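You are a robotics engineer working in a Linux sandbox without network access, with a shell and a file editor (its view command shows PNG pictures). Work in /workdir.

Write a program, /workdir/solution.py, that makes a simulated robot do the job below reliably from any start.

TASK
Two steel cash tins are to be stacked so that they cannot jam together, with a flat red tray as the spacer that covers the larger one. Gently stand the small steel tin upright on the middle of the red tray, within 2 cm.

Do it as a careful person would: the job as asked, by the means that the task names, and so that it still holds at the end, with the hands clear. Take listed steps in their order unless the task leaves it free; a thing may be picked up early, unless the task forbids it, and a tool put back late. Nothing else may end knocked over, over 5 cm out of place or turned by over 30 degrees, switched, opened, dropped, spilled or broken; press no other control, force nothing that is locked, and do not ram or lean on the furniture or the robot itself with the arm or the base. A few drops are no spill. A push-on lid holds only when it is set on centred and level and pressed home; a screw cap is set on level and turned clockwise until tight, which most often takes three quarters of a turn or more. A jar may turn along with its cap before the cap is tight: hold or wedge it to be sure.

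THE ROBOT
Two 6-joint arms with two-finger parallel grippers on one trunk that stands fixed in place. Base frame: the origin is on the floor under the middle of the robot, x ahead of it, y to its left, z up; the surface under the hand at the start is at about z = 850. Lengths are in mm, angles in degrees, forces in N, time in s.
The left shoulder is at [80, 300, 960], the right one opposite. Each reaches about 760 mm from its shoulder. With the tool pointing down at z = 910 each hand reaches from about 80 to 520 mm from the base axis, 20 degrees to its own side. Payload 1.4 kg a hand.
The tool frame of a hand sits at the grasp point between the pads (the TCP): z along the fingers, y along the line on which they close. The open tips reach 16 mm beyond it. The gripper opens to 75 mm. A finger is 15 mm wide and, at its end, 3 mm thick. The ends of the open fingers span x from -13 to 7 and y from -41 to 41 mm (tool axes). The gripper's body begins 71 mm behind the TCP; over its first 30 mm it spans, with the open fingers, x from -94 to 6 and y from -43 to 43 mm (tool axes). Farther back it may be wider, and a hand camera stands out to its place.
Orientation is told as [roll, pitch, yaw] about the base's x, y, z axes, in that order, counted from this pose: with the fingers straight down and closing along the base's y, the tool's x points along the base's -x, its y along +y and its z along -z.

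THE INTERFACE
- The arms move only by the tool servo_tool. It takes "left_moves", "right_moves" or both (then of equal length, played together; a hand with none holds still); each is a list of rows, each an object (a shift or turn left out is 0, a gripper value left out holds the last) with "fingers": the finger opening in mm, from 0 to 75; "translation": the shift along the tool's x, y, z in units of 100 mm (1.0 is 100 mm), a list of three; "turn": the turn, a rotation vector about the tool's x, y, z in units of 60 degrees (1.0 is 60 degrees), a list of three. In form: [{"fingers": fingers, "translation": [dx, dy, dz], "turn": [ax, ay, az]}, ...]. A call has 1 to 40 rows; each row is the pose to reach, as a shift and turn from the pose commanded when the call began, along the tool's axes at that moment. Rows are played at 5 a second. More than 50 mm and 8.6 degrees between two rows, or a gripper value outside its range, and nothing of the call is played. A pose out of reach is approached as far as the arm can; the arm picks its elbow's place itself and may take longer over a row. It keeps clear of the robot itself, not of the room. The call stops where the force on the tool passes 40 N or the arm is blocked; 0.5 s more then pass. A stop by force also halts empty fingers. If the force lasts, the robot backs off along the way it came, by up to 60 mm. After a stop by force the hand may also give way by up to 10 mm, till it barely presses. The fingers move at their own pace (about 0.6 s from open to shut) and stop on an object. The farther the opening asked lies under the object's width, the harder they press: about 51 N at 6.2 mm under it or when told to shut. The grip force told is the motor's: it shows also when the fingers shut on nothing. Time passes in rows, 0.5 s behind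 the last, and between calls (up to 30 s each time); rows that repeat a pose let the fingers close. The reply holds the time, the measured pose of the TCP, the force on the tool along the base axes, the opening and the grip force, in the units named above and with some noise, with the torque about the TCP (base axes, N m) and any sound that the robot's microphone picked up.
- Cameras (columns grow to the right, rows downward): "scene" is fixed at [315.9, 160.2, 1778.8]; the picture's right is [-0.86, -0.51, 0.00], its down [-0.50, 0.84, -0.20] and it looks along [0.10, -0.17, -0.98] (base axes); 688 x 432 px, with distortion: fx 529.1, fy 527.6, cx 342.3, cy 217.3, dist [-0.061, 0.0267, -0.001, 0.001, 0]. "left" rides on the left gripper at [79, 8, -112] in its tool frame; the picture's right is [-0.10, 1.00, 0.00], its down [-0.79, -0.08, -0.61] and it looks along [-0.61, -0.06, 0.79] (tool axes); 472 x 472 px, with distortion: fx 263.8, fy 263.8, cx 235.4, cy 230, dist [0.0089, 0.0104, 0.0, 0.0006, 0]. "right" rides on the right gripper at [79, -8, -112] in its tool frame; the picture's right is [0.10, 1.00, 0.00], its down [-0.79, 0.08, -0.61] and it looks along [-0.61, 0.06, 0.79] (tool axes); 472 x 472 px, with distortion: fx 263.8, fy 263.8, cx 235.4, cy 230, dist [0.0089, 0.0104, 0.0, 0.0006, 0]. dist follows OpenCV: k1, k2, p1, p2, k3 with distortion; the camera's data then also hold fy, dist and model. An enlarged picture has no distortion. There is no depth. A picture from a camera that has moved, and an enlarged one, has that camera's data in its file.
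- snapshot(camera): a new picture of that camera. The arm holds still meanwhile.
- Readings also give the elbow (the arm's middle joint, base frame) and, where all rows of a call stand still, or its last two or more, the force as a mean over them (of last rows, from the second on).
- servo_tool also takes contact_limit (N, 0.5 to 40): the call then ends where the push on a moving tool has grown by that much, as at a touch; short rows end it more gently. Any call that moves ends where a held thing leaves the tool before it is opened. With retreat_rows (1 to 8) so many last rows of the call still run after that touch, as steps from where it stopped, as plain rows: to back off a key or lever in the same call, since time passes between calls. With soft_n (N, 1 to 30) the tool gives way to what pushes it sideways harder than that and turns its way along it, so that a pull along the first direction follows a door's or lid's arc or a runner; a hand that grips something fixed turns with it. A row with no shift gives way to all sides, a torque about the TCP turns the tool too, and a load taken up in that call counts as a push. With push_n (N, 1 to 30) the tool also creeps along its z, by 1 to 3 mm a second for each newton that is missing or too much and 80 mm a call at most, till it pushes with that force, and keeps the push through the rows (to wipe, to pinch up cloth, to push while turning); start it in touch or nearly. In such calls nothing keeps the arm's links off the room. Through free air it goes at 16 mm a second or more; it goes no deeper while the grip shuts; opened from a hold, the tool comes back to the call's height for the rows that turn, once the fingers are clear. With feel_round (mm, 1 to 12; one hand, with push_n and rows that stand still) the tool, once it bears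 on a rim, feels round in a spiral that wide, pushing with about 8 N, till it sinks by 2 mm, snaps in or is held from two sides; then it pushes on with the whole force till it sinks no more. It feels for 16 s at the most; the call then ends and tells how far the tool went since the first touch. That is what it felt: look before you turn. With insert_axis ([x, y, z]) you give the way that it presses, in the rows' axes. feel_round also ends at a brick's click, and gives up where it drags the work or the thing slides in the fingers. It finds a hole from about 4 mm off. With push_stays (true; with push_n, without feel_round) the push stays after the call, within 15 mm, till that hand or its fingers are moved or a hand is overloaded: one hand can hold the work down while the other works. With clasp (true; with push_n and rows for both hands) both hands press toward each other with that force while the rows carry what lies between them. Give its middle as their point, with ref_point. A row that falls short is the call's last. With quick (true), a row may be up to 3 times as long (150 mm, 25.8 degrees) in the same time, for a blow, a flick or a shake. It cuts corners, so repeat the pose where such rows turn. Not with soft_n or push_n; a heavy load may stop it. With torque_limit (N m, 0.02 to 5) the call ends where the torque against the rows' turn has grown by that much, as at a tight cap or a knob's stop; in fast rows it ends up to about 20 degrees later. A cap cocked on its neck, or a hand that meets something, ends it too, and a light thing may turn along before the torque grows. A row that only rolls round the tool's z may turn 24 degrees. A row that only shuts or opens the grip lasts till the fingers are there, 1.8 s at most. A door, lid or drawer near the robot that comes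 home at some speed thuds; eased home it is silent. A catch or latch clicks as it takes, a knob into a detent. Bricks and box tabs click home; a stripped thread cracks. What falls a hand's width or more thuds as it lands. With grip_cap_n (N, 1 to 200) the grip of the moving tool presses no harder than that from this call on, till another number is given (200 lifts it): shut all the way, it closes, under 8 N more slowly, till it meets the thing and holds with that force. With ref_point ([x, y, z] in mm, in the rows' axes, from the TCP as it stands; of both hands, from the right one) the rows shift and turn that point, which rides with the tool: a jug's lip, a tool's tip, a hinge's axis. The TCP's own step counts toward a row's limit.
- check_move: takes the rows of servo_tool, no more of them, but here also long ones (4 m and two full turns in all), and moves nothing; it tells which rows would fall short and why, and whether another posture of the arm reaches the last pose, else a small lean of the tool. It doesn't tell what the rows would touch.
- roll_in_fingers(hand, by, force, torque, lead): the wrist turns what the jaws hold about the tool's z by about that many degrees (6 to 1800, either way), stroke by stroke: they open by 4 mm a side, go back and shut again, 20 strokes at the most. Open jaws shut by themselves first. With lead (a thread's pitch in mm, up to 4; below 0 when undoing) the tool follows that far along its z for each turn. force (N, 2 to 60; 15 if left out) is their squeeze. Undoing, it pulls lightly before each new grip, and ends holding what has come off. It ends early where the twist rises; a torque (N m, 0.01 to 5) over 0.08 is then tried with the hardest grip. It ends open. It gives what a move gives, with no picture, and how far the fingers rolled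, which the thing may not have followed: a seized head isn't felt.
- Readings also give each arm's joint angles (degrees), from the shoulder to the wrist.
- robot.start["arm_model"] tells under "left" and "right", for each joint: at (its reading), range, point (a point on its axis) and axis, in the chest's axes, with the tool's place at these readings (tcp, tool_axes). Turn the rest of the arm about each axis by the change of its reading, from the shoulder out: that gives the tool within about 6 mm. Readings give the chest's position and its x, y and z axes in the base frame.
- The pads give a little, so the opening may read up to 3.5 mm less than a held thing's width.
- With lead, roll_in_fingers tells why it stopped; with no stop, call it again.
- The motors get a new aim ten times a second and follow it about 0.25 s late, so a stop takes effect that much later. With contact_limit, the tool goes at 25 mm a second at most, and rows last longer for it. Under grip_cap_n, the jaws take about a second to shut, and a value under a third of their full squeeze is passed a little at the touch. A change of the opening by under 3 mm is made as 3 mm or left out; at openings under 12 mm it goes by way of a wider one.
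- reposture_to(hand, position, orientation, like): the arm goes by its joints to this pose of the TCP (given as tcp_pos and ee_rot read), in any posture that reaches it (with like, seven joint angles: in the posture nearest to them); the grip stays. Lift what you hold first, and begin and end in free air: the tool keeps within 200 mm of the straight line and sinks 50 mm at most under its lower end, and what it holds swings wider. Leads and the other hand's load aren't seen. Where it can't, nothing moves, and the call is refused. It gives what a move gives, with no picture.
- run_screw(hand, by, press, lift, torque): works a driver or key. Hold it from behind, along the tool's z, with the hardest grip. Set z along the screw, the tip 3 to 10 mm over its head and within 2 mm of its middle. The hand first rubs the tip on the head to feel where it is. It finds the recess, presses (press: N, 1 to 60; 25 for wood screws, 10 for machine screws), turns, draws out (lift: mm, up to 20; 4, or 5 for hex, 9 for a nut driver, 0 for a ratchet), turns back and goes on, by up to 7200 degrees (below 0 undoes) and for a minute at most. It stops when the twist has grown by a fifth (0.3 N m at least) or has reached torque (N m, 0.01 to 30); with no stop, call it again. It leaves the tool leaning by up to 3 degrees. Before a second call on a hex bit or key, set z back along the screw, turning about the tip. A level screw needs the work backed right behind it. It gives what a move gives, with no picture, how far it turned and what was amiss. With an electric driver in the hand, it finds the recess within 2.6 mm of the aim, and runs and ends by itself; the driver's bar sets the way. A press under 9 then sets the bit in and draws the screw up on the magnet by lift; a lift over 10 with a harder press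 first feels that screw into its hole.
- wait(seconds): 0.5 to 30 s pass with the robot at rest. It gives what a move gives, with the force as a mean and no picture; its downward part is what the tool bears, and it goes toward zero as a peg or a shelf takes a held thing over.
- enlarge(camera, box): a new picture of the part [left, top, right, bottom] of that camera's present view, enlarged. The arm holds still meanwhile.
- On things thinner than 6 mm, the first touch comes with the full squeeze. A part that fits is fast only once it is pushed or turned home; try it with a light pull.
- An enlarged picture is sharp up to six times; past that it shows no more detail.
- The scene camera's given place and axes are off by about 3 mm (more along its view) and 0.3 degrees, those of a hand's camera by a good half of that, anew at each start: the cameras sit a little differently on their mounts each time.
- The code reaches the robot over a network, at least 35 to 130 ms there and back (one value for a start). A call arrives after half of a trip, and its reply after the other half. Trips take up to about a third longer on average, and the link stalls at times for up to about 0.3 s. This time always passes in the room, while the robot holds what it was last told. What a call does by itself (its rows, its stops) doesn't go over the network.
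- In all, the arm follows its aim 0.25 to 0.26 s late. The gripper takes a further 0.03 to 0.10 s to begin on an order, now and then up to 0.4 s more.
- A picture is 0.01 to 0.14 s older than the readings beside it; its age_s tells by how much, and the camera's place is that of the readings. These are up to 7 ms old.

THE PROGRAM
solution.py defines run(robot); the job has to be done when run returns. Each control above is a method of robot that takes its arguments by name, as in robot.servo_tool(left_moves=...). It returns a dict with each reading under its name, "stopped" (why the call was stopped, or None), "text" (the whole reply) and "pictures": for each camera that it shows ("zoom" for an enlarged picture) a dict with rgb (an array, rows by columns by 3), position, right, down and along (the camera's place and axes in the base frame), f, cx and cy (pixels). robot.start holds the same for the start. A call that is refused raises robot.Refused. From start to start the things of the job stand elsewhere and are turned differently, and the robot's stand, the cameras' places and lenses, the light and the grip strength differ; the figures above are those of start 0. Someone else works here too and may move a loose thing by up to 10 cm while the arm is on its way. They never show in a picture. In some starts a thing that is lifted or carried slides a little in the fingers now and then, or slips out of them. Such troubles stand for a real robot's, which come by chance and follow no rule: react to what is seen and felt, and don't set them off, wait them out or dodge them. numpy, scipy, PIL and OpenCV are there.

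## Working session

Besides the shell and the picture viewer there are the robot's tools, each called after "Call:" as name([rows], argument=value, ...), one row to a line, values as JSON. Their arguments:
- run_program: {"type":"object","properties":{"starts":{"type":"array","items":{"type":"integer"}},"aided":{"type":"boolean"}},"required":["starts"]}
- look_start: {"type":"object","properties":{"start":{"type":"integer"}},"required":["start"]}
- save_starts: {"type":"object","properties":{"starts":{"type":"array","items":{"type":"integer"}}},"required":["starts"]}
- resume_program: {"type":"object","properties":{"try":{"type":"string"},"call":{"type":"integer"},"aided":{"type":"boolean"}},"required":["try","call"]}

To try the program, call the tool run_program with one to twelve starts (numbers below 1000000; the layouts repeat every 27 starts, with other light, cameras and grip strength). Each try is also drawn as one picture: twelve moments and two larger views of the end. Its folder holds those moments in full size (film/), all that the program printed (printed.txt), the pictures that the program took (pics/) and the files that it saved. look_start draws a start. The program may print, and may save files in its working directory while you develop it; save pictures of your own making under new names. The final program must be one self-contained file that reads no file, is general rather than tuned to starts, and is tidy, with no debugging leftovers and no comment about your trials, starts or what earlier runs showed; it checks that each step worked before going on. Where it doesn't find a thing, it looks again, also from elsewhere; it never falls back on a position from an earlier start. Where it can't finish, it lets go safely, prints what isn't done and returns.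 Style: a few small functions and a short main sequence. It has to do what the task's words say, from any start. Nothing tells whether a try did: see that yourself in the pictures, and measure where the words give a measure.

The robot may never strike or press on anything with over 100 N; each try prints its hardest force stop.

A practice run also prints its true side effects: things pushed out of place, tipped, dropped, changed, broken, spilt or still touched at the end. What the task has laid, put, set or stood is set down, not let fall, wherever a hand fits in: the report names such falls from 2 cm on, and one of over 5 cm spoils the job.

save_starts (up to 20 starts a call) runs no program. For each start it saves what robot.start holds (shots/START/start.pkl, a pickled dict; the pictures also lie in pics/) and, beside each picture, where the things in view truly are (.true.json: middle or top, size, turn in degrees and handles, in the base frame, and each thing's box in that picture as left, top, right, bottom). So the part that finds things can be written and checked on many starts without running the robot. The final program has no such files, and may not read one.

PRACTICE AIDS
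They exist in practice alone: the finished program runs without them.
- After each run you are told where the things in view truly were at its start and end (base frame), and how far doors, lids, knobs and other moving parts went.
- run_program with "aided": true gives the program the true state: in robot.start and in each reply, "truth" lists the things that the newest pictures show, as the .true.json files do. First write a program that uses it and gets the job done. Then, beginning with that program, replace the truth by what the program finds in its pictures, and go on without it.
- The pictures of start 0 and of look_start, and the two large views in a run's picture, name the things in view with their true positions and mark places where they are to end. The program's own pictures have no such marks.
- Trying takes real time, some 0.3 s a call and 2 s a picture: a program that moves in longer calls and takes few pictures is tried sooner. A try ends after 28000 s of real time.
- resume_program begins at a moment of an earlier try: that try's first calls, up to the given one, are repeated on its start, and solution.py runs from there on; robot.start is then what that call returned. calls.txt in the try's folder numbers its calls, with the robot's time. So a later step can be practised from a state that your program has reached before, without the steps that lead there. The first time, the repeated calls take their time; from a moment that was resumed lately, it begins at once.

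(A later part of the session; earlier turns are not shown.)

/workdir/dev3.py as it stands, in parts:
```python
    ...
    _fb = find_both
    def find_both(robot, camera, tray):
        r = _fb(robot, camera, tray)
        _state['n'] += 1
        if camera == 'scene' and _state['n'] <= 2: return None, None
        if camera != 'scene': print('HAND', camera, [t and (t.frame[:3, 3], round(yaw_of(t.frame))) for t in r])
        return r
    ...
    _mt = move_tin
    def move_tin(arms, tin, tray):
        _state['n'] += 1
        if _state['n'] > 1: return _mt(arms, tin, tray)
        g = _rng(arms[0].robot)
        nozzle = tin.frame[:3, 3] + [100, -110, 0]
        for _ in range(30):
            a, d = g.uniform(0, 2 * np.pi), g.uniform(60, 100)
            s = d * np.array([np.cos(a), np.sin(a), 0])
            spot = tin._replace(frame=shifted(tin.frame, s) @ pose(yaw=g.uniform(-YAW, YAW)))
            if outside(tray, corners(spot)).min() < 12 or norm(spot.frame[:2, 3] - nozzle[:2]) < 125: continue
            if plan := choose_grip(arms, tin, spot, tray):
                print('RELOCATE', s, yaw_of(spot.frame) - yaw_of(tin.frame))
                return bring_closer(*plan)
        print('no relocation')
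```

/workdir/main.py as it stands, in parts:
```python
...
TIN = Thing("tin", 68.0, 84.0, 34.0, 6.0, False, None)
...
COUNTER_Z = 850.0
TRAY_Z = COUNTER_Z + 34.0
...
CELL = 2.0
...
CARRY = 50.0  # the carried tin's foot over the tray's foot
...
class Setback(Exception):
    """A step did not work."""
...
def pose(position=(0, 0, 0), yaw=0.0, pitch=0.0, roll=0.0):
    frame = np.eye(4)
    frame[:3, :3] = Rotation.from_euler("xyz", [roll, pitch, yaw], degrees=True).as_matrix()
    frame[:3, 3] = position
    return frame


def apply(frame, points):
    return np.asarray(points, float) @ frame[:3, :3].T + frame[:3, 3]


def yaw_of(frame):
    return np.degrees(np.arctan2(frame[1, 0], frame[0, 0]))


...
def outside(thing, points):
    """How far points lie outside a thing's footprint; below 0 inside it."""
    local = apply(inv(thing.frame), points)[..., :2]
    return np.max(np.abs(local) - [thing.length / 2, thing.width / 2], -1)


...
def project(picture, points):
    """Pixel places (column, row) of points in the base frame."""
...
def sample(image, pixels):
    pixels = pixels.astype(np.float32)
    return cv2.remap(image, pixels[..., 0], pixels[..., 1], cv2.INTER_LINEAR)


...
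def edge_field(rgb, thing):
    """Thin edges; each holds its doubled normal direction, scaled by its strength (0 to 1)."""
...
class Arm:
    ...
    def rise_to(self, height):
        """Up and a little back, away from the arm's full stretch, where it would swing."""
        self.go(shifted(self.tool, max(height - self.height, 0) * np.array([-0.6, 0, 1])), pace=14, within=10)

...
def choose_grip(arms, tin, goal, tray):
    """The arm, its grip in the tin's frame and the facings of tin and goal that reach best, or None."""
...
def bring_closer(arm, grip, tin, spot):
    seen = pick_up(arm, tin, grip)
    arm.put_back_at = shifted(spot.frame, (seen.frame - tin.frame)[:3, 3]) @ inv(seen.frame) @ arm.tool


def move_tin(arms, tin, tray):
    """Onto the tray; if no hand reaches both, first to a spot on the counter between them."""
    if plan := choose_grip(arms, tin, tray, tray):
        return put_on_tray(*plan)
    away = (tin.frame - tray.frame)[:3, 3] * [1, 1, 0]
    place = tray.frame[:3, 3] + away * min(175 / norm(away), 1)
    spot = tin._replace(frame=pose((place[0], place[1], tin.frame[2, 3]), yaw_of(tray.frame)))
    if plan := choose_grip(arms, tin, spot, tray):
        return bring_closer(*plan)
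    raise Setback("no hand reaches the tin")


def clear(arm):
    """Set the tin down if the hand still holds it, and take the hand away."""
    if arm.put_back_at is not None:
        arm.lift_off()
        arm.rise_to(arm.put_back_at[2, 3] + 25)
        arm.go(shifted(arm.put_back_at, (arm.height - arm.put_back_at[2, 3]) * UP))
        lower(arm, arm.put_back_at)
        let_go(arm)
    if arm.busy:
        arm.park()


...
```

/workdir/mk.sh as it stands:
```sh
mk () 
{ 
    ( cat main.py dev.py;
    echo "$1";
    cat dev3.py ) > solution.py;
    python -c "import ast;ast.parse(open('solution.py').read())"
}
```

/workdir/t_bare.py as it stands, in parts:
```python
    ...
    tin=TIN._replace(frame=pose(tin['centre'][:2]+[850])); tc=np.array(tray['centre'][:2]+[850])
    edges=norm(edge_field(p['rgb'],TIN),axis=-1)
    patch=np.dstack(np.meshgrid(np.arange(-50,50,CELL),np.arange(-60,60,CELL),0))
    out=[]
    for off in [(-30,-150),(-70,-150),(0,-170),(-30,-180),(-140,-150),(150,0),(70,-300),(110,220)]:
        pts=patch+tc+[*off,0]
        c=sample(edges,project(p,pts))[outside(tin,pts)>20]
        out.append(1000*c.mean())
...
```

View /workdir/pics/a.png

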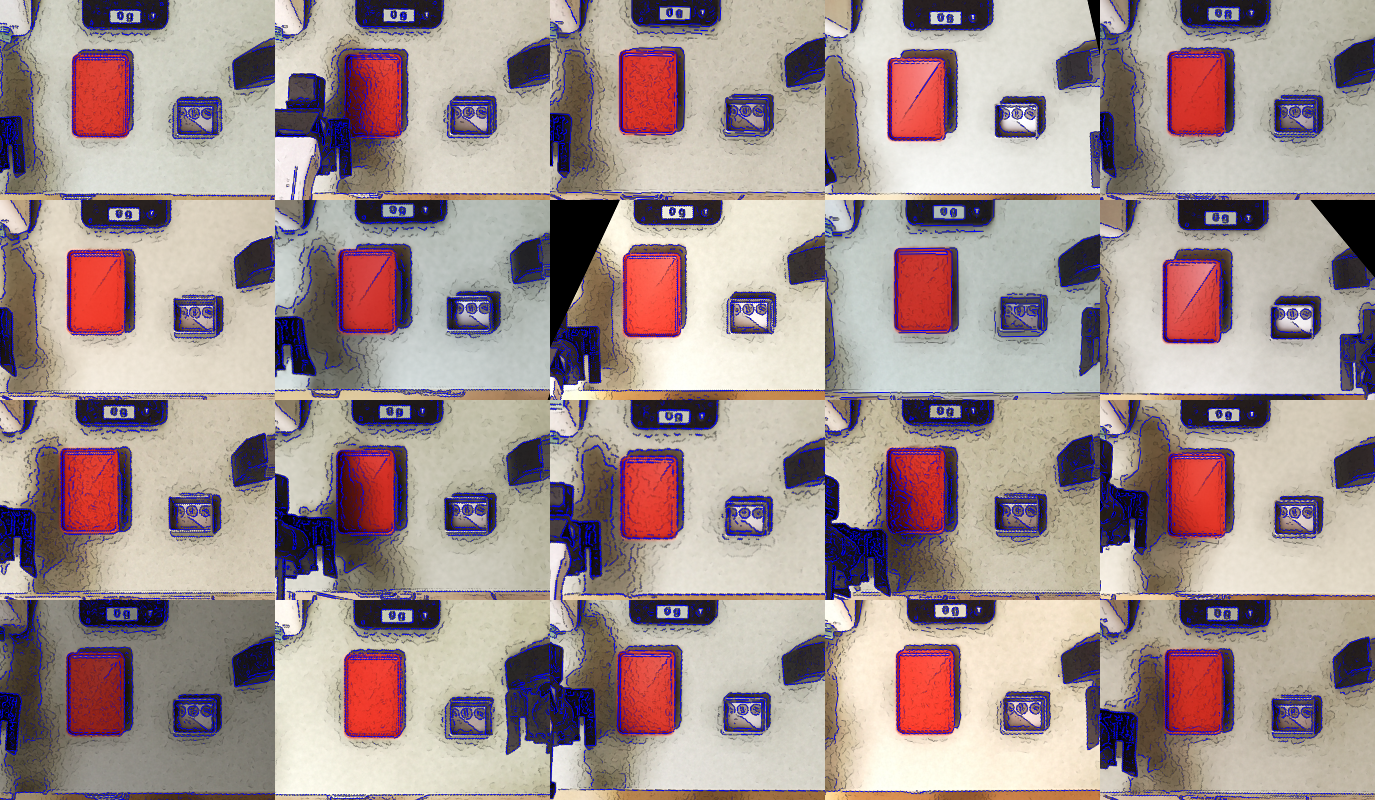

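```bash
cd /workdir && python - <<'EOF'
s=open('main.py').read()
s=s.replace('''def find_both(robot, camera, tray):''','''def bare_spots(robot, tin, tray):
    """The tin as it would stand beside the tray, wherever the scene camera shows bare counter."""
    picture = robot.snapshot(camera="scene")["pictures"]["scene"]
    edges = np.float32(norm(edge_field(picture["rgb"], TIN), axis=-1) > 0.9)
    patch = np.dstack(np.meshgrid(np.arange(-50, 50, CELL), np.arange(-60, 60, CELL), 0))
    x, y = tray.frame[:2, 3]
    for back, aside in product((40, 80, 0), np.sign(tin.frame[1, 3] - y) * np.array([155, 185])):
        spot = tin._replace(frame=pose((x - back, y + aside, COUNTER_Z), yaw_of(tray.frame)))
        points = apply(spot.frame, patch)
        clutter = sample(edges, project(picture, points)) * (outside(tin, points) > 25)
        if clutter.mean() < 0.008:
            yield spot


def find_both(robot, camera, tray):''')
old=s[s.index('    away = (tin.frame - tray.frame)'):s.index('    raise Setback("no hand reaches the tin")')]
s=s.replace(old,'''    for spot in bare_spots(robot, tin, tray):
        if choose_grip(arms, spot, tray, tray) and (plan := choose_grip(arms, tin, spot, tray)):
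            return bring_closer(*plan)
''')
s=s.replace('def move_tin(arms, tin, tray):\n    """Onto the tray; if no hand reaches both, first to a spot on the counter between them."""','def move_tin(robot, arms, tin, tray):\n    """Onto the tray; if no hand reaches both, first to a spot on the counter for the other hand."""')
s=s.replace('                move_tin(arms, tin, tray)','                move_tin(robot, arms, tin, tray)')
s=s.replace("        arm.rise_to(arm.put_back_at[2, 3] + 25)\n","        arm.rise_to(TRAY_Z + CARRY + TIN.height)\n")
open('main.py','w').write(s)
d=open('dev3.py').read()
d=d.replace("def move_tin(arms, tin, tray):","def move_tin(robot, arms, tin, tray):").replace("return _mt(arms, tin, tray)","return _mt(robot, arms, tin, tray)")
open('dev3.py','w').write(d)
t=open('t_bare.py').read().replace("axis=-1)\n","axis=-1); edges=np.float32(edges>0.9)\n").replace("[outside(tin,pts)>20]","*(outside(tin,pts)>25)").replace("[(-30,-150),(-70,-150),(0,-170),(-30,-180),(-140,-150)","[(-40,-155),(-80,-155),(0,-155),(-40,-185),(-160,-150)")
open('t_bare.py','w').write(t)
EOF
python t_bare.py; diff main_019.py main.py
```

```text
0 [ 0.  0.  0.  0. 20. 81. 72. 98.]
1 [  0.   0.   0.   0.  19. 105.  85.  68.]
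2 [  0.   0.   0.   0.  26.  98.  80. 110.]
3 [ 0.  0.  0.  0. 23. 73. 71. 56.]
4 [  0.   0.   0.   0.  25. 103.  68. 101.]
5 [  0.   0.   0.   0.  32.  92.  68. 109.]
6 [  0.   0.   0.   0.  44. 110.  77.  70.]
7 [ 0.  0.  0.  0. 40. 71. 51.  0.]
8 [ 0.  0.  0.  0. 24. 97. 64. 79.]
9 [ 0.  0.  0.  0. 23. 78. 46. 68.]
10 [  0.   0.   0.   0.  31. 140.  83. 109.]
11 [  0.   0.   0.   0.  45. 121.  81.  74.]
12 [ 0.  0.  0.  0. 29. 97. 95. 73.]
13 [  0.   0.   0.   0.  31. 136.  81.  76.]
14 [  0.   0.   0.   0.  18.  92.  84. 138.]
15 [  0.   0.   0.   0.  19. 104.  77. 130.]
16 [  0.   0.   0.   0.  42.  97. 101.  99.]
17 [  0.   0.   0.   0.  21.  96.  85. 122.]
18 [  0.   0.   0.   0.  18.  90.  70. 103.]
19 [  0.   0.   0.   0.  26. 105.  69. 111.]
20 [  0.   0.   0.   0.  23. 147.  70. 113.]
21 [  0.   0.   0.   0.  31. 105.  75.  86.]
22 [  0.   0.   0.   0.  32. 120.  69.  81.]
23 [ 0.  0.  0.  0. 19. 88. 91. 90.]
24 [  0.   0.   0.   0.  28. 116.  71. 111.]
25 [ 0.  0.  0.  0. 44. 61. 65.  0.]
26 [  0.   0.   0.   0.  21.  75.  65. 118.]
271a272,285
> def bare_spots(robot, tin, tray):
>     """The tin as it would stand beside the tray, wherever the scene camera shows bare counter."""
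>     picture = robot.snapshot(camera="scene")["pictures"]["scene"]
>     edges = np.float32(norm(edge_field(picture["rgb"], TIN), axis=-1) > 0.9)
>     patch = np.dstack(np.meshgrid(np.arange(-50, 50, CELL), np.arange(-60, 60, CELL), 0))
>     x, y = tray.frame[:2, 3]
>     for back, aside in product((40, 80, 0), np.sign(tin.frame[1, 3] - y) * np.array([155, 185])):
>         spot = tin._replace(frame=pose((x - back, y + aside, COUNTER_Z), yaw_of(tray.frame)))
>         points = apply(spot.frame, patch)
>         clutter = sample(edges, project(picture, points)) * (outside(tin, points) > 25)
>         if clutter.mean() < 0.008:
>             yield spot
> 
> 
508,509c522,523
< def move_tin(arms, tin, tray):
<     """Onto the tray; if no hand reaches both, first to a spot on the counter between them."""
---
> def move_tin(robot, arms, tin, tray):
>     """Onto the tray; if no hand reaches both, first to a spot on the counter for the other hand."""
512,516c526,528
<     away = (tin.frame - tray.frame)[:3, 3] * [1, 1, 0]
<     place = tray.frame[:3, 3] + away * min(175 / norm(away), 1)
<     spot = tin._replace(frame=pose((place[0], place[1], tin.frame[2, 3]), yaw_of(tray.frame)))
<     if plan := choose_grip(arms, tin, spot, tray):
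<         return bring_closer(*plan)
---
>     for spot in bare_spots(robot, tin, tray):
>         if choose_grip(arms, spot, tray, tray) and (plan := choose_grip(arms, tin, spot, tray)):
>             return bring_closer(*plan)
524c536
<         arm.rise_to(arm.put_back_at[2, 3] + 25)
---
>         arm.rise_to(TRAY_Z + CARRY + TIN.height)
548c560
<                 move_tin(arms, tin, tray)
---
>                 move_tin(robot, arms, tin, tray)
```

```bash
cd /workdir && python - <<'EOF'
s=open('main.py').read()
s=s.replace('''    edges = np.float32(norm(edge_field(picture["rgb"], TIN), axis=-1) > 0.9)
''','''    plain = np.float32(norm(edge_field(picture["rgb"], TIN), axis=-1) < 0.9)
''')
s=s.replace('''        clutter = sample(edges, project(picture, points)) * (outside(tin, points) > 25)
        if clutter.mean() < 0.008:
''','''        if np.maximum(sample(plain, project(picture, points)), outside(tin, points) < 25).mean() > 0.992:
''')
open('main.py','w').write(s)
d=open('dev3.py').read()
d=d.replace("for _ in range(30):","for _ in range(60):").replace("< 125: continue\n","< 110: continue\n            if FORCE and choose_grip(arms, spot, tray, tray): continue\n")
open('dev3.py','w').write(d)
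EOF
. ./mk.sh && mk "MODE='relocate';SALT=0;YAW=35;FORCE=1"
```

```text
(no output)
```

Call:
run_program(starts=[2,0,3,1,5])

```text
start 2: the program ran to its end; ended at 238 s after 180 calls; force stops 1, the hardest at 40 N; side effects: none; picture: runs/024_start2/film.png
truly, at the start (base frame, mm): cash tin middle [510.0, -90.0, 867.0], turned -90.0 degrees; cash tray middle [550.0, 100.0, 890.0], turned 0.0 degrees; coin middle [526.0, -116.0, 855.0], turned -118.0 degrees; coin middle [526.0, -90.0, 855.0], turned 8.0 degrees; hand vacuum middle [620.0, -359.0, 926.0], turned -85.0 degrees; cash tin middle [550.0, 100.0, 867.0], turned -90.0 degrees; coin middle [526.0, -64.0, 855.0], turned -136.0 degrees; humidifier dial middle [665.0, 285.0, 900.0], turned to 0.0 degrees (shut 0.0, open 120.0); dusters drawer middle [530.0, 136.0, 695.0], slid to 0.0 (shut 0.0, open 336.0); hand vacuum power button middle [627.0, -439.0, 1002.0], slid to -0.0 (shut 0.0, open 2.0); filling jug middle [707.0, 492.0, 920.0], turned 110.0 degrees; humidifier middle [770.0, 320.0, 945.0], turned -90.0 degrees; humidifier lid middle [763.0, 320.0, 1048.0], turned to -0.0 degrees (shut 0.0, open 100.0); kitchen scale tare button middle [714.0, -5.0, 869.0], slid to -0.0 (shut 0.0, open 2.0); bin bags drawer middle [530.0, 136.0, 515.0], slid to 0.0 (shut 0.0, open 336.0); cleaners cupboard door middle [406.0, -369.0, 448.0], turned to 0.0 degrees (shut 0.0, open 100.0)
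truly, at the end (base frame, mm): cash tin middle [553.0, 101.0, 905.0], turned -90.0 degrees; cash tray middle [550.0, 100.0, 890.0], turned 0.0 degrees; hand vacuum power button middle [627.0, -439.0, 1002.0], slid to -0.0 (shut 0.0, open 2.0); hand vacuum middle [620.0, -359.0, 926.0], turned -85.0 degrees; coin middle [568.0, 124.0, 893.0], turned 5.0 degrees; coin middle [569.0, 122.0, 895.0], turned -147.0 degrees; cash tin middle [550.0, 100.0, 867.0], turned -90.0 degrees; humidifier dial middle [665.0, 285.0, 900.0], turned to 0.0 degrees (shut 0.0, open 120.0); coin middle [568.0, 79.0, 893.0], turned -118.0 degrees; dusters drawer middle [530.0, 136.0, 695.0], slid to 0.0 (shut 0.0, open 336.0); filling jug middle [707.0, 492.0, 920.0], turned 110.0 degrees
truly, parts that move: humidifier dial turns from 0 (shut) to 120 (open) degrees: 0 at the start, 0 to 0 on the way, 0 at the end; dusters drawer slides from 0 (shut) to 336 (open) mm: 0 at the start, 0 to 0 on the way, 0 at the end; hand vacuum power button slides from 0 (shut) to 2 (open) mm: -0 at the start, -0 to -0 on the way, -0 at the end; humidifier lid turns from 0 (shut) to 100 (open) degrees: -0 at the start, -0 to -0 on the way, -0 at the end; kitchen scale tare button slides from 0 (shut) to 2 (open) mm: -0 at the start, -0 to -0 on the way, -0 at the end; bin bags drawer slides from 0 (shut) to 336 (open) mm: 0 at the start, 0 to 0 on the way, 0 at the end; cleaners cupboard door turns from 0 (shut) to 100 (open) degrees: 0 at the start, 0 to 0 on the way, 0 at the end
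RELOCATE [59.8 69.3  0. ] 24.66106048464672
Setback: stopped in row 1 (right hand): the force on the tool passed its limit at 40 N (the readings are from after the stop); the commanded pose is now the measured one.
Done: the tin stands on the middle of the tray.

start 0: the program ran to its end; ended at 205 s after 173 calls; force stops 0; side effects: none; picture: runs/024_start0/film.png
truly, at the start (base frame, mm): cash tin middle [510.0, -90.0, 867.0], turned -90.0 degrees; cash tray middle [550.0, 100.0, 890.0], turned 0.0 degrees; coin middle [526.0, -116.0, 855.0], turned -118.0 degrees; coin middle [526.0, -90.0, 855.0], turned 8.0 degrees; hand vacuum middle [620.0, -359.0, 926.0], turned -85.0 degrees; cash tin middle [550.0, 100.0, 867.0], turned -90.0 degrees; coin middle [526.0, -64.0, 855.0], turned -136.0 degrees; humidifier dial middle [665.0, 285.0, 900.0], turned to 0.0 degrees (shut 0.0, open 120.0); dusters drawer middle [530.0, 136.0, 695.0], slid to 0.0 (shut 0.0, open 336.0); filling jug middle [707.0, 492.0, 920.0], turned 110.0 degrees; humidifier middle [770.0, 320.0, 945.0], turned -90.0 degrees; humidifier lid middle [763.0, 320.0, 1048.0], turned to -0.0 degrees (shut 0.0, open 100.0); bin bags drawer middle [530.0, 136.0, 515.0], slid to 0.0 (shut 0.0, open 336.0); kitchen scale tare button middle [714.0, -5.0, 869.0], slid to -0.0 (shut 0.0, open 2.0); cleaners cupboard door middle [406.0, -369.0, 448.0], turned to 0.0 degrees (shut 0.0, open 100.0)
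truly, at the end (base frame, mm): cash tin middle [551.0, 99.0, 905.0], turned -91.0 degrees; cash tray middle [550.0, 100.0, 890.0], turned 0.0 degrees; hand vacuum middle [620.0, -359.0, 926.0], turned -85.0 degrees; coin middle [568.0, 124.0, 893.0], turned -137.0 degrees; cash tin middle [550.0, 100.0, 867.0], turned -90.0 degrees; coin middle [567.0, 99.0, 893.0], turned 6.0 degrees; humidifier dial middle [665.0, 285.0, 900.0], turned to 0.0 degrees (shut 0.0, open 120.0); coin middle [565.0, 72.0, 893.0], turned -121.0 degrees; dusters drawer middle [530.0, 136.0, 695.0], slid to 0.0 (shut 0.0, open 336.0); filling jug middle [707.0, 492.0, 920.0], turned 110.0 degrees
truly, parts that move: humidifier dial turns from 0 (shut) to 120 (open) degrees: 0 at the start, 0 to 0 on the way, 0 at the end; dusters drawer slides from 0 (shut) to 336 (open) mm: 0 at the start, 0 to 0 on the way, 0 at the end; humidifier lid turns from 0 (shut) to 100 (open) degrees: -0 at the start, -0 to -0 on the way, -0 at the end; bin bags drawer slides from 0 (shut) to 336 (open) mm: 0 at the start, 0 to 0 on the way, 0 at the end; kitchen scale tare button slides from 0 (shut) to 2 (open) mm: -0 at the start, -0 to -0 on the way, -0 at the end; cleaners cupboard door turns from 0 (shut) to 100 (open) degrees: 0 at the start, 0 to 0 on the way, 0 at the end
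RELOCATE [27.3 61.   0. ] 28.62804407133807
Done: the tin stands on the middle of the tray.

start 3: the program ran to its end; ended at 192 s after 162 calls; force stops 0; side effects: none; picture: runs/024_start3/film.png
truly, at the start (base frame, mm): cash tin middle [510.0, -90.0, 867.0], turned -90.0 degrees; cash tray middle [550.0, 100.0, 890.0], turned 0.0 degrees; coin middle [526.0, -116.0, 855.0], turned -118.0 degrees; coin middle [526.0, -90.0, 855.0], turned 8.0 degrees; hand vacuum middle [620.0, -359.0, 926.0], turned -85.0 degrees; cash tin middle [550.0, 100.0, 867.0], turned -90.0 degrees; coin middle [526.0, -64.0, 855.0], turned -136.0 degrees; humidifier dial middle [665.0, 285.0, 900.0], turned to 0.0 degrees (shut 0.0, open 120.0); dusters drawer middle [530.0, 136.0, 695.0], slid to 0.0 (shut 0.0, open 336.0); filling jug middle [707.0, 492.0, 920.0], turned 110.0 degrees; humidifier middle [770.0, 320.0, 945.0], turned -90.0 degrees; humidifier lid middle [763.0, 320.0, 1048.0], turned to -0.0 degrees (shut 0.0, open 100.0); kitchen scale tare button middle [714.0, -5.0, 869.0], slid to -0.0 (shut 0.0, open 2.0); bin bags drawer middle [530.0, 136.0, 515.0], slid to 0.0 (shut 0.0, open 336.0); cleaners cupboard door middle [406.0, -369.0, 448.0], turned to 0.0 degrees (shut 0.0, open 100.0)
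truly, at the end (base frame, mm): cash tin middle [556.0, 98.0, 905.0], turned -91.0 degrees; cash tray middle [550.0, 100.0, 890.0], turned 0.0 degrees; hand vacuum power button middle [627.0, -439.0, 1002.0], slid to -0.0 (shut 0.0, open 2.0); hand vacuum middle [620.0, -359.0, 926.0], turned -85.0 degrees; coin middle [574.0, 125.0, 893.0], turned -140.0 degrees; coin middle [570.0, 103.0, 894.0], turned -6.0 degrees; cash tin middle [550.0, 100.0, 867.0], turned -90.0 degrees; humidifier dial middle [665.0, 285.0, 900.0], turned to 0.0 degrees (shut 0.0, open 120.0); coin middle [569.0, 84.0, 893.0], turned -100.0 degrees; dusters drawer middle [530.0, 136.0, 695.0], slid to 0.0 (shut 0.0, open 336.0); filling jug middle [707.0, 492.0, 920.0], turned 110.0 degrees
truly, parts that move: humidifier dial turns from 0 (shut) to 120 (open) degrees: 0 at the start, 0 to 0 on the way, 0 at the end; dusters drawer slides from 0 (shut) to 336 (open) mm: 0 at the start, 0 to 0 on the way, 0 at the end; humidifier lid turns from 0 (shut) to 100 (open) degrees: -0 at the start, -0 to -0 on the way, -0 at the end; kitchen scale tare button slides from 0 (shut) to 2 (open) mm: -0 at the start, -0 to -0 on the way, -0 at the end; bin bags drawer slides from 0 (shut) to 336 (open) mm: 0 at the start, 0 to 0 on the way, 0 at the end; cleaners cupboard door turns from 0 (shut) to 100 (open) degrees: 0 at the start, 0 to 0 on the way, 0 at the end; hand vacuum power button slides from 0 (shut) to 2 (open) mm: -0 at the start, -0 to -0 on the way, -0 at the end
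RELOCATE [-24.4 -88.1   0. ] 5.727263273481845
Done: the tin stands on the middle of the tray.

start 1: the program ran to its end; ended at 60 s after 83 calls; force stops 0; side effects: none; picture: runs/024_start1/film.png
truly, at the start (base frame, mm): cash tin middle [510.0, 10.0, 867.0], turned -90.0 degrees; cash tray middle [550.0, 200.0, 890.0], turned 0.0 degrees; cash tin middle [550.0, 200.0, 867.0], turned -90.0 degrees; hand vacuum middle [620.0, -259.0, 926.0], turned -85.0 degrees; dusters drawer middle [530.0, 236.0, 695.0], slid to 0.0 (shut 0.0, open 336.0); humidifier dial middle [665.0, 385.0, 900.0], turned to 0.0 degrees (shut 0.0, open 120.0); coin middle [526.0, 36.0, 855.0], turned -136.0 degrees; coin middle [526.0, -16.0, 855.0], turned -118.0 degrees; coin middle [526.0, 10.0, 855.0], turned 8.0 degrees; kitchen scale tare button middle [714.0, 95.0, 869.0], slid to -0.0 (shut 0.0, open 2.0); humidifier middle [770.0, 420.0, 945.0], turned -90.0 degrees; bin bags drawer middle [530.0, 236.0, 515.0], slid to 0.0 (shut 0.0, open 336.0); humidifier lid middle [763.0, 420.0, 1048.0], turned to -0.0 degrees (shut 0.0, open 100.0); kitchen scale middle [800.0, 150.0, 859.0], turned -90.0 degrees; filling jug middle [707.0, 592.0, 920.0], turned 110.0 degrees; cleaners cupboard door middle [406.0, -269.0, 448.0], turned to 0.0 degrees (shut 0.0, open 100.0)
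truly, at the end (base frame, mm): cash tin middle [551.0, 199.0, 905.0], turned -91.0 degrees; cash tray middle [550.0, 200.0, 890.0], turned 0.0 degrees; hand vacuum middle [620.0, -259.0, 926.0], turned -85.0 degrees; coin middle [567.0, 225.0, 893.0], turned -137.0 degrees; coin middle [567.0, 199.0, 893.0], turned 7.0 degrees; coin middle [567.0, 175.0, 893.0], turned -117.0 degrees; humidifier dial middle [665.0, 385.0, 900.0], turned to 0.0 degrees (shut 0.0, open 120.0); dusters drawer middle [530.0, 236.0, 695.0], slid to 0.0 (shut 0.0, open 336.0); cleaners cupboard door middle [406.0, -269.0, 448.0], turned to 0.0 degrees (shut 0.0, open 100.0)
truly, parts that move: dusters drawer slides from 0 (shut) to 336 (open) mm: 0 at the start, 0 to 0 on the way, 0 at the end; humidifier dial turns from 0 (shut) to 120 (open) degrees: 0 at the start, 0 to 0 on the way, 0 at the end; kitchen scale tare button slides from 0 (shut) to 2 (open) mm: -0 at the start, -0 to -0 on the way, -0 at the end; bin bags drawer slides from 0 (shut) to 336 (open) mm: 0 at the start, 0 to 0 on the way, 0 at the end; humidifier lid turns from 0 (shut) to 100 (open) degrees: -0 at the start, -0 to -0 on the way, -0 at the end; cleaners cupboard door turns from 0 (shut) to 100 (open) degrees: 0 at the start, 0 to 0 on the way, 0 at the end
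no relocation
Done: the tin stands on the middle of the tray.

start 5: the program ran to its end; ended at 193 s after 153 calls; force stops 0; side effects: dryer takings was pushed out of place; dryer takings was pushed out of place; picture: runs/024_start5/film.png
truly, at the start (base frame, mm): cash tin middle [510.0, -90.0, 867.0], turned -90.0 degrees; cash tray middle [550.0, 100.0, 890.0], turned 0.0 degrees; coin middle [526.0, -116.0, 855.0], turned -118.0 degrees; coin middle [526.0, -90.0, 855.0], turned 8.0 degrees; hand vacuum middle [620.0, -359.0, 926.0], turned -85.0 degrees; cash tin middle [550.0, 100.0, 867.0], turned -90.0 degrees; coin middle [526.0, -64.0, 855.0], turned -136.0 degrees; humidifier dial middle [665.0, 285.0, 900.0], turned to 0.0 degrees (shut 0.0, open 120.0); dusters drawer middle [530.0, 136.0, 695.0], slid to 0.0 (shut 0.0, open 336.0); hand vacuum power button middle [627.0, -439.0, 1002.0], slid to -0.0 (shut 0.0, open 2.0); filling jug middle [707.0, 492.0, 920.0], turned 110.0 degrees; humidifier middle [770.0, 320.0, 945.0], turned -90.0 degrees; humidifier lid middle [763.0, 320.0, 1048.0], turned to -0.0 degrees (shut 0.0, open 100.0); bin bags drawer middle [530.0, 136.0, 515.0], slid to 0.0 (shut 0.0, open 336.0); kitchen scale tare button middle [714.0, -5.0, 869.0], slid to -0.0 (shut 0.0, open 2.0); cleaners cupboard door middle [406.0, -369.0, 448.0], turned to 0.0 degrees (shut 0.0, open 100.0)
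truly, at the end (base frame, mm): cash tin middle [554.0, 99.0, 905.0], turned -90.0 degrees; cash tray middle [550.0, 100.0, 890.0], turned 0.0 degrees; coin middle [501.0, -113.0, 851.0], turned 43.0 degrees; coin middle [523.0, -125.0, 851.0], turned -93.0 degrees; hand vacuum middle [620.0, -359.0, 926.0], turned -85.0 degrees; hand vacuum power button middle [627.0, -439.0, 1002.0], slid to -0.0 (shut 0.0, open 2.0); cash tin middle [550.0, 100.0, 867.0], turned -90.0 degrees; humidifier dial middle [665.0, 285.0, 900.0], turned to 0.0 degrees (shut 0.0, open 120.0); coin middle [570.0, 63.0, 903.0], turned -175.0 degrees; dusters drawer middle [530.0, 136.0, 695.0], slid to 0.0 (shut 0.0, open 336.0); filling jug middle [707.0, 492.0, 920.0], turned 110.0 degrees
truly, parts that move: humidifier dial turns from 0 (shut) to 120 (open) degrees: 0 at the start, 0 to 0 on the way, 0 at the end; dusters drawer slides from 0 (shut) to 336 (open) mm: 0 at the start, 0 to 0 on the way, 0 at the end; hand vacuum power button slides from 0 (shut) to 2 (open) mm: -0 at the start, -0 to -0 on the way, -0 at the end; humidifier lid turns from 0 (shut) to 100 (open) degrees: -0 at the start, -0 to -0 on the way, -0 at the end; bin bags drawer slides from 0 (shut) to 336 (open) mm: 0 at the start, 0 to 0 on the way, 0 at the end; kitchen scale tare button slides from 0 (shut) to 2 (open) mm: -0 at the start, -0 to -0 on the way, -0 at the end; cleaners cupboard door turns from 0 (shut) to 100 (open) degrees: 0 at the start, 0 to 0 on the way, 0 at the end
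RELOCATE [51.5 73.2  0. ] 10.98137249680146
Done: the tin stands on the middle of the tray.
```

```bash
cd /workdir && grep -n -B22 -A6 'PRINT Setback' runs/024_start2/log.txt | cut -c1-200; echo ======; grep -n -A62 'PRINT RELOC' runs/024_start5/log.txt | cut -c1-190 | tail -42
```

```text
143-112 move<lower<lower<clear r n 3 d 5 r 0.8 [521.5, -96.2, 873.8] [-2.6, -39.2, 1.3] F [-2 -1  5] w 2.2 t 146.0 e 91.3  
144-113 move<lower<lower<clear r n 3 d 5 r 1.0 [521.8, -97.2, 873.7] [-2.5, -39.1, 1.2] F [0 1 6] w 2.2 t 147.2 e 91.3  
145-114 move<lower<lower<clear r n 3 d 4 r 0.0 [521.8, -96.7, 873.6] [-2.5, -39.3, 1.2] F [-2 -1  7] w 2.2 t 148.4 e 91.4  
146-115 move<lower<lower<clear r n 3 d 4 r 0.0 [522.0, -96.5, 873.7] [-2.4, -39.3, 1.2] F [-2 -1  9] w 2.2 t 149.6 e 91.4  
147-116 move<lower<lower<clear r n 3 d 4 r 0.0 [522.9, -96.0, 872.7] [-2.3, -39.7, 1.2] F [ 1  2 10] w 2.2 t 150.9 e 91.9  
148-117 move<lower<lower<clear r n 3 d 4 r 0.0 [523.9, -95.6, 871.7] [-2.2, -40.1, 1.2] F [-1  0 11] w 2.2 t 152.1 e 92.3  
149-118 move<lower<lower<clear r n 3 d 3 r 0.0 [525.0, -95.5, 870.8] [-2.0, -40.6, 1.1] F [-3 -1 10] w 2.2 t 153.3 e 92.8  
150-119 move<lower<lower<clear r n 3 d 3 r 0.0 [526.7, -95.3, 868.9] [-1.9, -41.1, 0.9] F [-3 -1 10] w 2.2 t 154.5 e 93.1  
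151-120 move<lower<lower<clear r n 4 d 9 r 2.9 [526.9, -95.4, 868.9] [-2.1, -40.8, 1.1] F [-4 -2  8] w 2.2 t 155.9 e 92.6  
152-121 move<lower<lower<clear r n 5 d 9 r 2.6 [526.6, -94.9, 869.3] [-2.5, -40.5, 1.1] F [-1  0  8] w 2.2 t 157.6 e 91.8  
153-122 move<lower<lower<clear r n 4 d 9 r 2.2 [526.5, -96.1, 869.5] [-2.6, -40.0, 1.1] F [2 2 8] w 2.2 t 159.0 e 91.4  
154-123 move<lower<lower<clear r n 4 d 8 r 1.8 [525.1, -96.4, 868.9] [-2.8, -39.6, 1.3] F [3 2 7] w 2.2 t 160.4 e 91.3  
155-124 move<lower<lower<clear r n 2 d 3 r 0.0 [525.1, -96.2, 868.8] [-2.7, -39.8, 1.2] F [4 2 8] w 2.2 t 161.4 e 91.5  
156-125 move<lower<lower<clear r n 2 d 3 r 0.0 [525.3, -96.1, 868.7] [-2.6, -39.9, 1.2] F [ 4  3 10] w 2.2 t 162.4 e 91.7  
157-126 move<lower<lower<clear r n 2 d 3 r 0.0 [525.3, -95.9, 868.5] [-2.5, -40.1, 1.1] F [ 1  0 10] w 2.2 t 163.5 e 92.0  
158-127 move<lower<lower<clear r n 2 d 3 r 0.0 [525.8, -95.3, 868.5] [-2.4, -40.4, 1.1] F [ 2  1 11] w 2.2 t 164.5 e 92.2  
159-128 move<lower<lower<clear r n 2 d 3 r 0.0 [525.7, -95.5, 868.2] [-2.2, -40.7, 0.9] F [ 2  0 13] w 2.2 t 165.5 e 92.8  
160-129 move<lower<lower<clear r n 2 d 3 r 0.0 [525.8, -95.2, 868.3] [-2.1, -40.8, 0.9] F [ 2  1 14] w 2.2 t 166.5 e 92.9  
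161-130 move<lower<lower<clear r n 3 d 3 r 0.0 [526.1, -95.4, 868.0] [-1.9, -41.2, 0.8] F [ 3  1 14] w 2.2 t 167.8 e 93.5  
162-131 move<lower<lower<clear r n 2 d 3 r 0.0 [525.9, -95.5, 867.4] [-1.7, -41.6, 0.7] F [ 0  1 15] w 2.2 t 168.8 e 94.1  
163-132 move<lower<lower<clear r n 2 d 3 r 0.0 [526.3, -95.4, 867.4] [-1.6, -41.7, 0.7] F [ 1  1 15] w 2.2 t 169.8 e 94.2  
164-133 fingers<let_go<clear r n 2 d 0 r 0.0 [523.1, -96.0, 858.7] [-1.7, -41.2, 0.6] F [-1  0 -1] w 14.1 t 170.8 e 95.4 stopped in row 1 (right hand): the force on the tool passed its limit at 40 N (
165:PRINT Setback: stopped in row 1 (right hand): the force on the tool passed its limit at 40 N (the readings are from after the stop); the commanded pose is now the measured one.
166-134 move<lift_off<park<clear r n 3 d 11 r 0.0 [519.1, -97.9, 858.6] [-2.6, -39.9, 1.2] F [ 0  0 -2] w 14.1 t 172.0 e 94.8   stops so far: 1, the hardest at 40 N
167-135 move<lift_off<park<clear r n 3 d 12 r 1.5 [521.1, -96.9, 867.3] [-2.0, -40.4, 1.0] F [ 0  1 -2] w 14.1 t 173.2 e 94.0   stops so far: 1, the hardest at 40 N
168-136 fingers<park<clear r n 1 d 0 r 0.0 [521.1, -96.3, 867.4] [-2.0, -40.4, 1.0] F [-1  0 -3] w 32.2 t 174.2 e 94.0   stops so far: 1, the hardest at 40 N
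169-137 move<go<rise_to<park<clear r n 10 d 125 r 0.0 [457.8, -96.9, 976.3] [-1.7, -40.6, 1.2] F [ 0 -1 -2] w 32.2 t 176.9 e 93.8   stops so far: 1, the hardest at 40 N
170-    go left [-1.3  0.6 -1.3] [0.4 0.2 0.1]
171-138 move<go<park<clear r n 11 d 277 r 1.5 [310.9, -329.4, 1007.9] [-0.6, -40.8, 0.0] F [ 0  2 -1] w 32.2 t 179.7 e 127.8   stops so far: 1, the hardest at 40 N
======
31-21 fingers<pick_up<bring_closer r n 5 d 0 r 0.0 [511.5, -124.4, 886.6] [-3.4, -47.8, 0.8] F [-1 -2  0] w 2.2 t 22.5 e 107.2  
32-22 move<lift_off<clear r n 3 d 11 r 0.0 [510.0, -124.2, 888.3] [-3.8, -47.1, 1.2] F [ 0 -2 -3] w 2.2 t 23.7 e 106.4  
33-23 move<lift_off<clear r n 3 d 9 r 0.8 [508.7, -126.5, 890.4] [-4.7, -46.2, 1.8] F [ 2  0 -3] w 2.2 t 24.9 e 105.4  
34-24 move<lift_off<clear r n 3 d 8 r 1.8 [512.3, -125.1, 898.6] [-4.2, -47.6, 1.3] F [ 3  2 -2] w 2.2 t 26.1 e 105.2  
35-25 move<go<rise_to<clear r n 7 d 81 r 0.0 [472.0, -125.1, 971.1] [-3.5, -48.8, 0.8] F [4 1 0] w 2.2 t 28.1 e 105.2  
36-    go left [-1.3  0.  -3.1] [ 0.3  1.2 -0.4]
37-26 move<go<clear r n 8 d 124 r 11.8 [568.0, -54.6, 980.6] [-4.0, -48.4, 12.6] F [-1 -1 -1] w 2.2 t 30.3 e 69.7  
38-27 move<go<clear r n 2 d 11 r 0.7 [569.8, -50.2, 971.0] [-4.2, -47.5, 13.0] F [-6 -4 -2] w 2.2 t 31.3 e 68.5  
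39-    go left [1.1 0.7 0.1] [-0.1 -0.3  0. ]
40-    resting [570.9 -49.5 886.6]
41-28 move<lower<lower<clear r n 4 d 6 r 0.3 [572.1, -47.8, 967.4] [-3.9, -47.9, 12.9] F [2 1 2] w 2.2 t 32.7 e 68.8  
42-29 move<lower<lower<clear r n 4 d 6 r 0.2 [571.8, -47.6, 961.9] [-4.0, -47.9, 13.0] F [6 3 2] w 2.2 t 34.1 e 70.0  
43-30 move<lower<lower<clear r n 4 d 6 r 0.1 [570.8, -49.2, 954.2] [-4.1, -47.7, 13.0] F [2 1 2] w 2.2 t 35.5 e 71.7  
44-31 move<lower<lower<clear r n 4 d 6 r 0.1 [571.1, -49.4, 949.0] [-4.0, -47.8, 13.0] F [2 1 1] w 2.2 t 36.9 e 72.8  
45-32 move<lower<lower<clear r n 4 d 6 r 0.1 [570.3, -49.2, 942.7] [-4.0, -47.8, 13.0] F [-1  0  1] w 2.2 t 38.3 e 74.3  
46-33 move<lower<lower<clear r n 4 d 6 r 0.1 [571.1, -49.6, 939.2] [-3.9, -48.1, 12.8] F [0 0 1] w 2.2 t 39.6 e 75.3  
47-34 move<lower<lower<clear r n 4 d 6 r 0.3 [570.7, -49.5, 931.2] [-4.1, -47.6, 13.0] F [-2 -2 -2] w 2.2 t 41.0 e 75.9  
48-35 move<lower<lower<clear r n 4 d 6 r 0.2 [571.5, -49.6, 925.6] [-4.0, -47.9, 12.9] F [1 0 2] w 2.2 t 42.5 e 76.9  
49-36 move<lower<lower<clear r n 4 d 6 r 0.1 [571.0, -48.8, 922.0] [-4.0, -48.1, 12.9] F [5 3 0] w 2.2 t 43.8 e 77.9  
50-37 move<lower<lower<clear r n 4 d 6 r 0.3 [570.6, -50.1, 913.8] [-4.1, -47.7, 13.0] F [-2 -1  0] w 2.2 t 45.2 e 78.8  
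51-38 move<lower<lower<clear r n 4 d 6 r 0.1 [570.8, -49.3, 908.5] [-4.1, -47.6, 13.0] F [2 0 1] w 2.2 t 46.6 e 79.2  
52-39 move<lower<lower<clear r n 4 d 6 r 0.2 [570.6, -50.1, 902.2] [-4.1, -47.7, 12.9] F [0 0 0] w 2.2 t 48.0 e 80.3  
53-40 move<lower<lower<clear r n 3 d 5 r 0.1 [571.6, -48.6, 897.3] [-4.0, -47.9, 12.9] F [1 0 2] w 2.2 t 49.2 e 80.7  
54-41 move<lower<lower<clear r n 3 d 4 r 0.1 [571.1, -49.2, 894.0] [-4.0, -47.9, 12.9] F [1 0 1] w 2.2 t 50.4 e 81.4  
55-42 move<lower<lower<clear r n 3 d 3 r 0.1 [569.3, -50.0, 889.4] [-4.1, -47.7, 13.0] F [1 0 2] w 2.2 t 51.5 e 82.3  
56-43 move<lower<lower<clear r n 2 d 3 r 0.0 [570.2, -50.3, 888.8] [-4.0, -48.0, 12.8] F [1 2 2] w 2.2 t 52.5 e 82.7  
57-44 move<lower<lower<clear r n 3 d 3 r 0.0 [571.3, -49.6, 888.8] [-3.9, -48.3, 12.7] F [-1  0  2] w 2.2 t 53.7 e 82.7  
58-45 fingers<let_go<clear r n 2 d 0 r 0.0 [572.7, -48.8, 889.8] [-3.9, -48.9, 12.8] F [0 0 3] w 14.1 t 54.9 e 82.7  
59-46 move<lift_off<park<clear r n 3 d 11 r 0.0 [570.1, -50.7, 889.1] [-4.4, -47.8, 13.1] F [-8 -3 -1] w 14.1 t 56.2 e 82.3  
60-47 move<lift_off<park<clear r n 4 d 12 r 1.2 [572.8, -48.8, 896.6] [-4.2, -48.2, 13.0] F [-2 -1 -2] w 14.1 t 57.6 e 80.9  
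61-48 move<lift_off<park<clear r n 2 d 4 r 0.7 [574.7, -47.5, 900.6] [-3.9, -49.1, 12.8] F [5 3 1] w 14.1 t 58.6 e 80.9  
62-49 fingers<park<clear r n 1 d 0 r 0.0 [574.5, -47.4, 901.9] [-3.8, -49.2, 12.7] F [5 2 0] w 32.1 t 59.5 e 81.0  
63-50 move<go<rise_to<park<clear r n 8 d 85 r 0.0 [533.5, -49.2, 976.2] [-3.7, -49.8, 12.9] F [5 4 0] w 32.1 t 61.7 e 83.0  
64-    go left [-2.9  1.8 -1.2] [0.3 0.6 0.1]
65-51 move<go<park<clear r n 13 d 360 r 10.7 [308.2, -329.2, 1006.5] [0.1, -48.3, -0.4] F [1 0 3] w 32.1 t 64.9 e 135.1  
66-    go left [ 1.8 -0.8 -6.5] [-0.3  1.  -0.2]
67-52 snapshot {'camera': 'scene'} 
68-53 enlarge {'camera': 'scene', 'box': [247, 110, 383, 246]} 
69-    fit tray 0.91 [548.8  98.6 879. ] [-0.   0.1 -0. ] moved [ 4.8  2.6 -5. ]
70-54 enlarge {'camera': 'scene', 'box': [311, 134, 444, 266]} 
71-    fit tin 0.82 [559.9 -18.4 851.3] [ 0.1 -0.  12. ] moved [ 1.9 -0.4  1.3]
72-55 check right hand would fall short: row 4 (row 4: the arm is stretched; short by 24.0 mm and 0.0 degrees; no clear posture reaches the last pose from here; i
```

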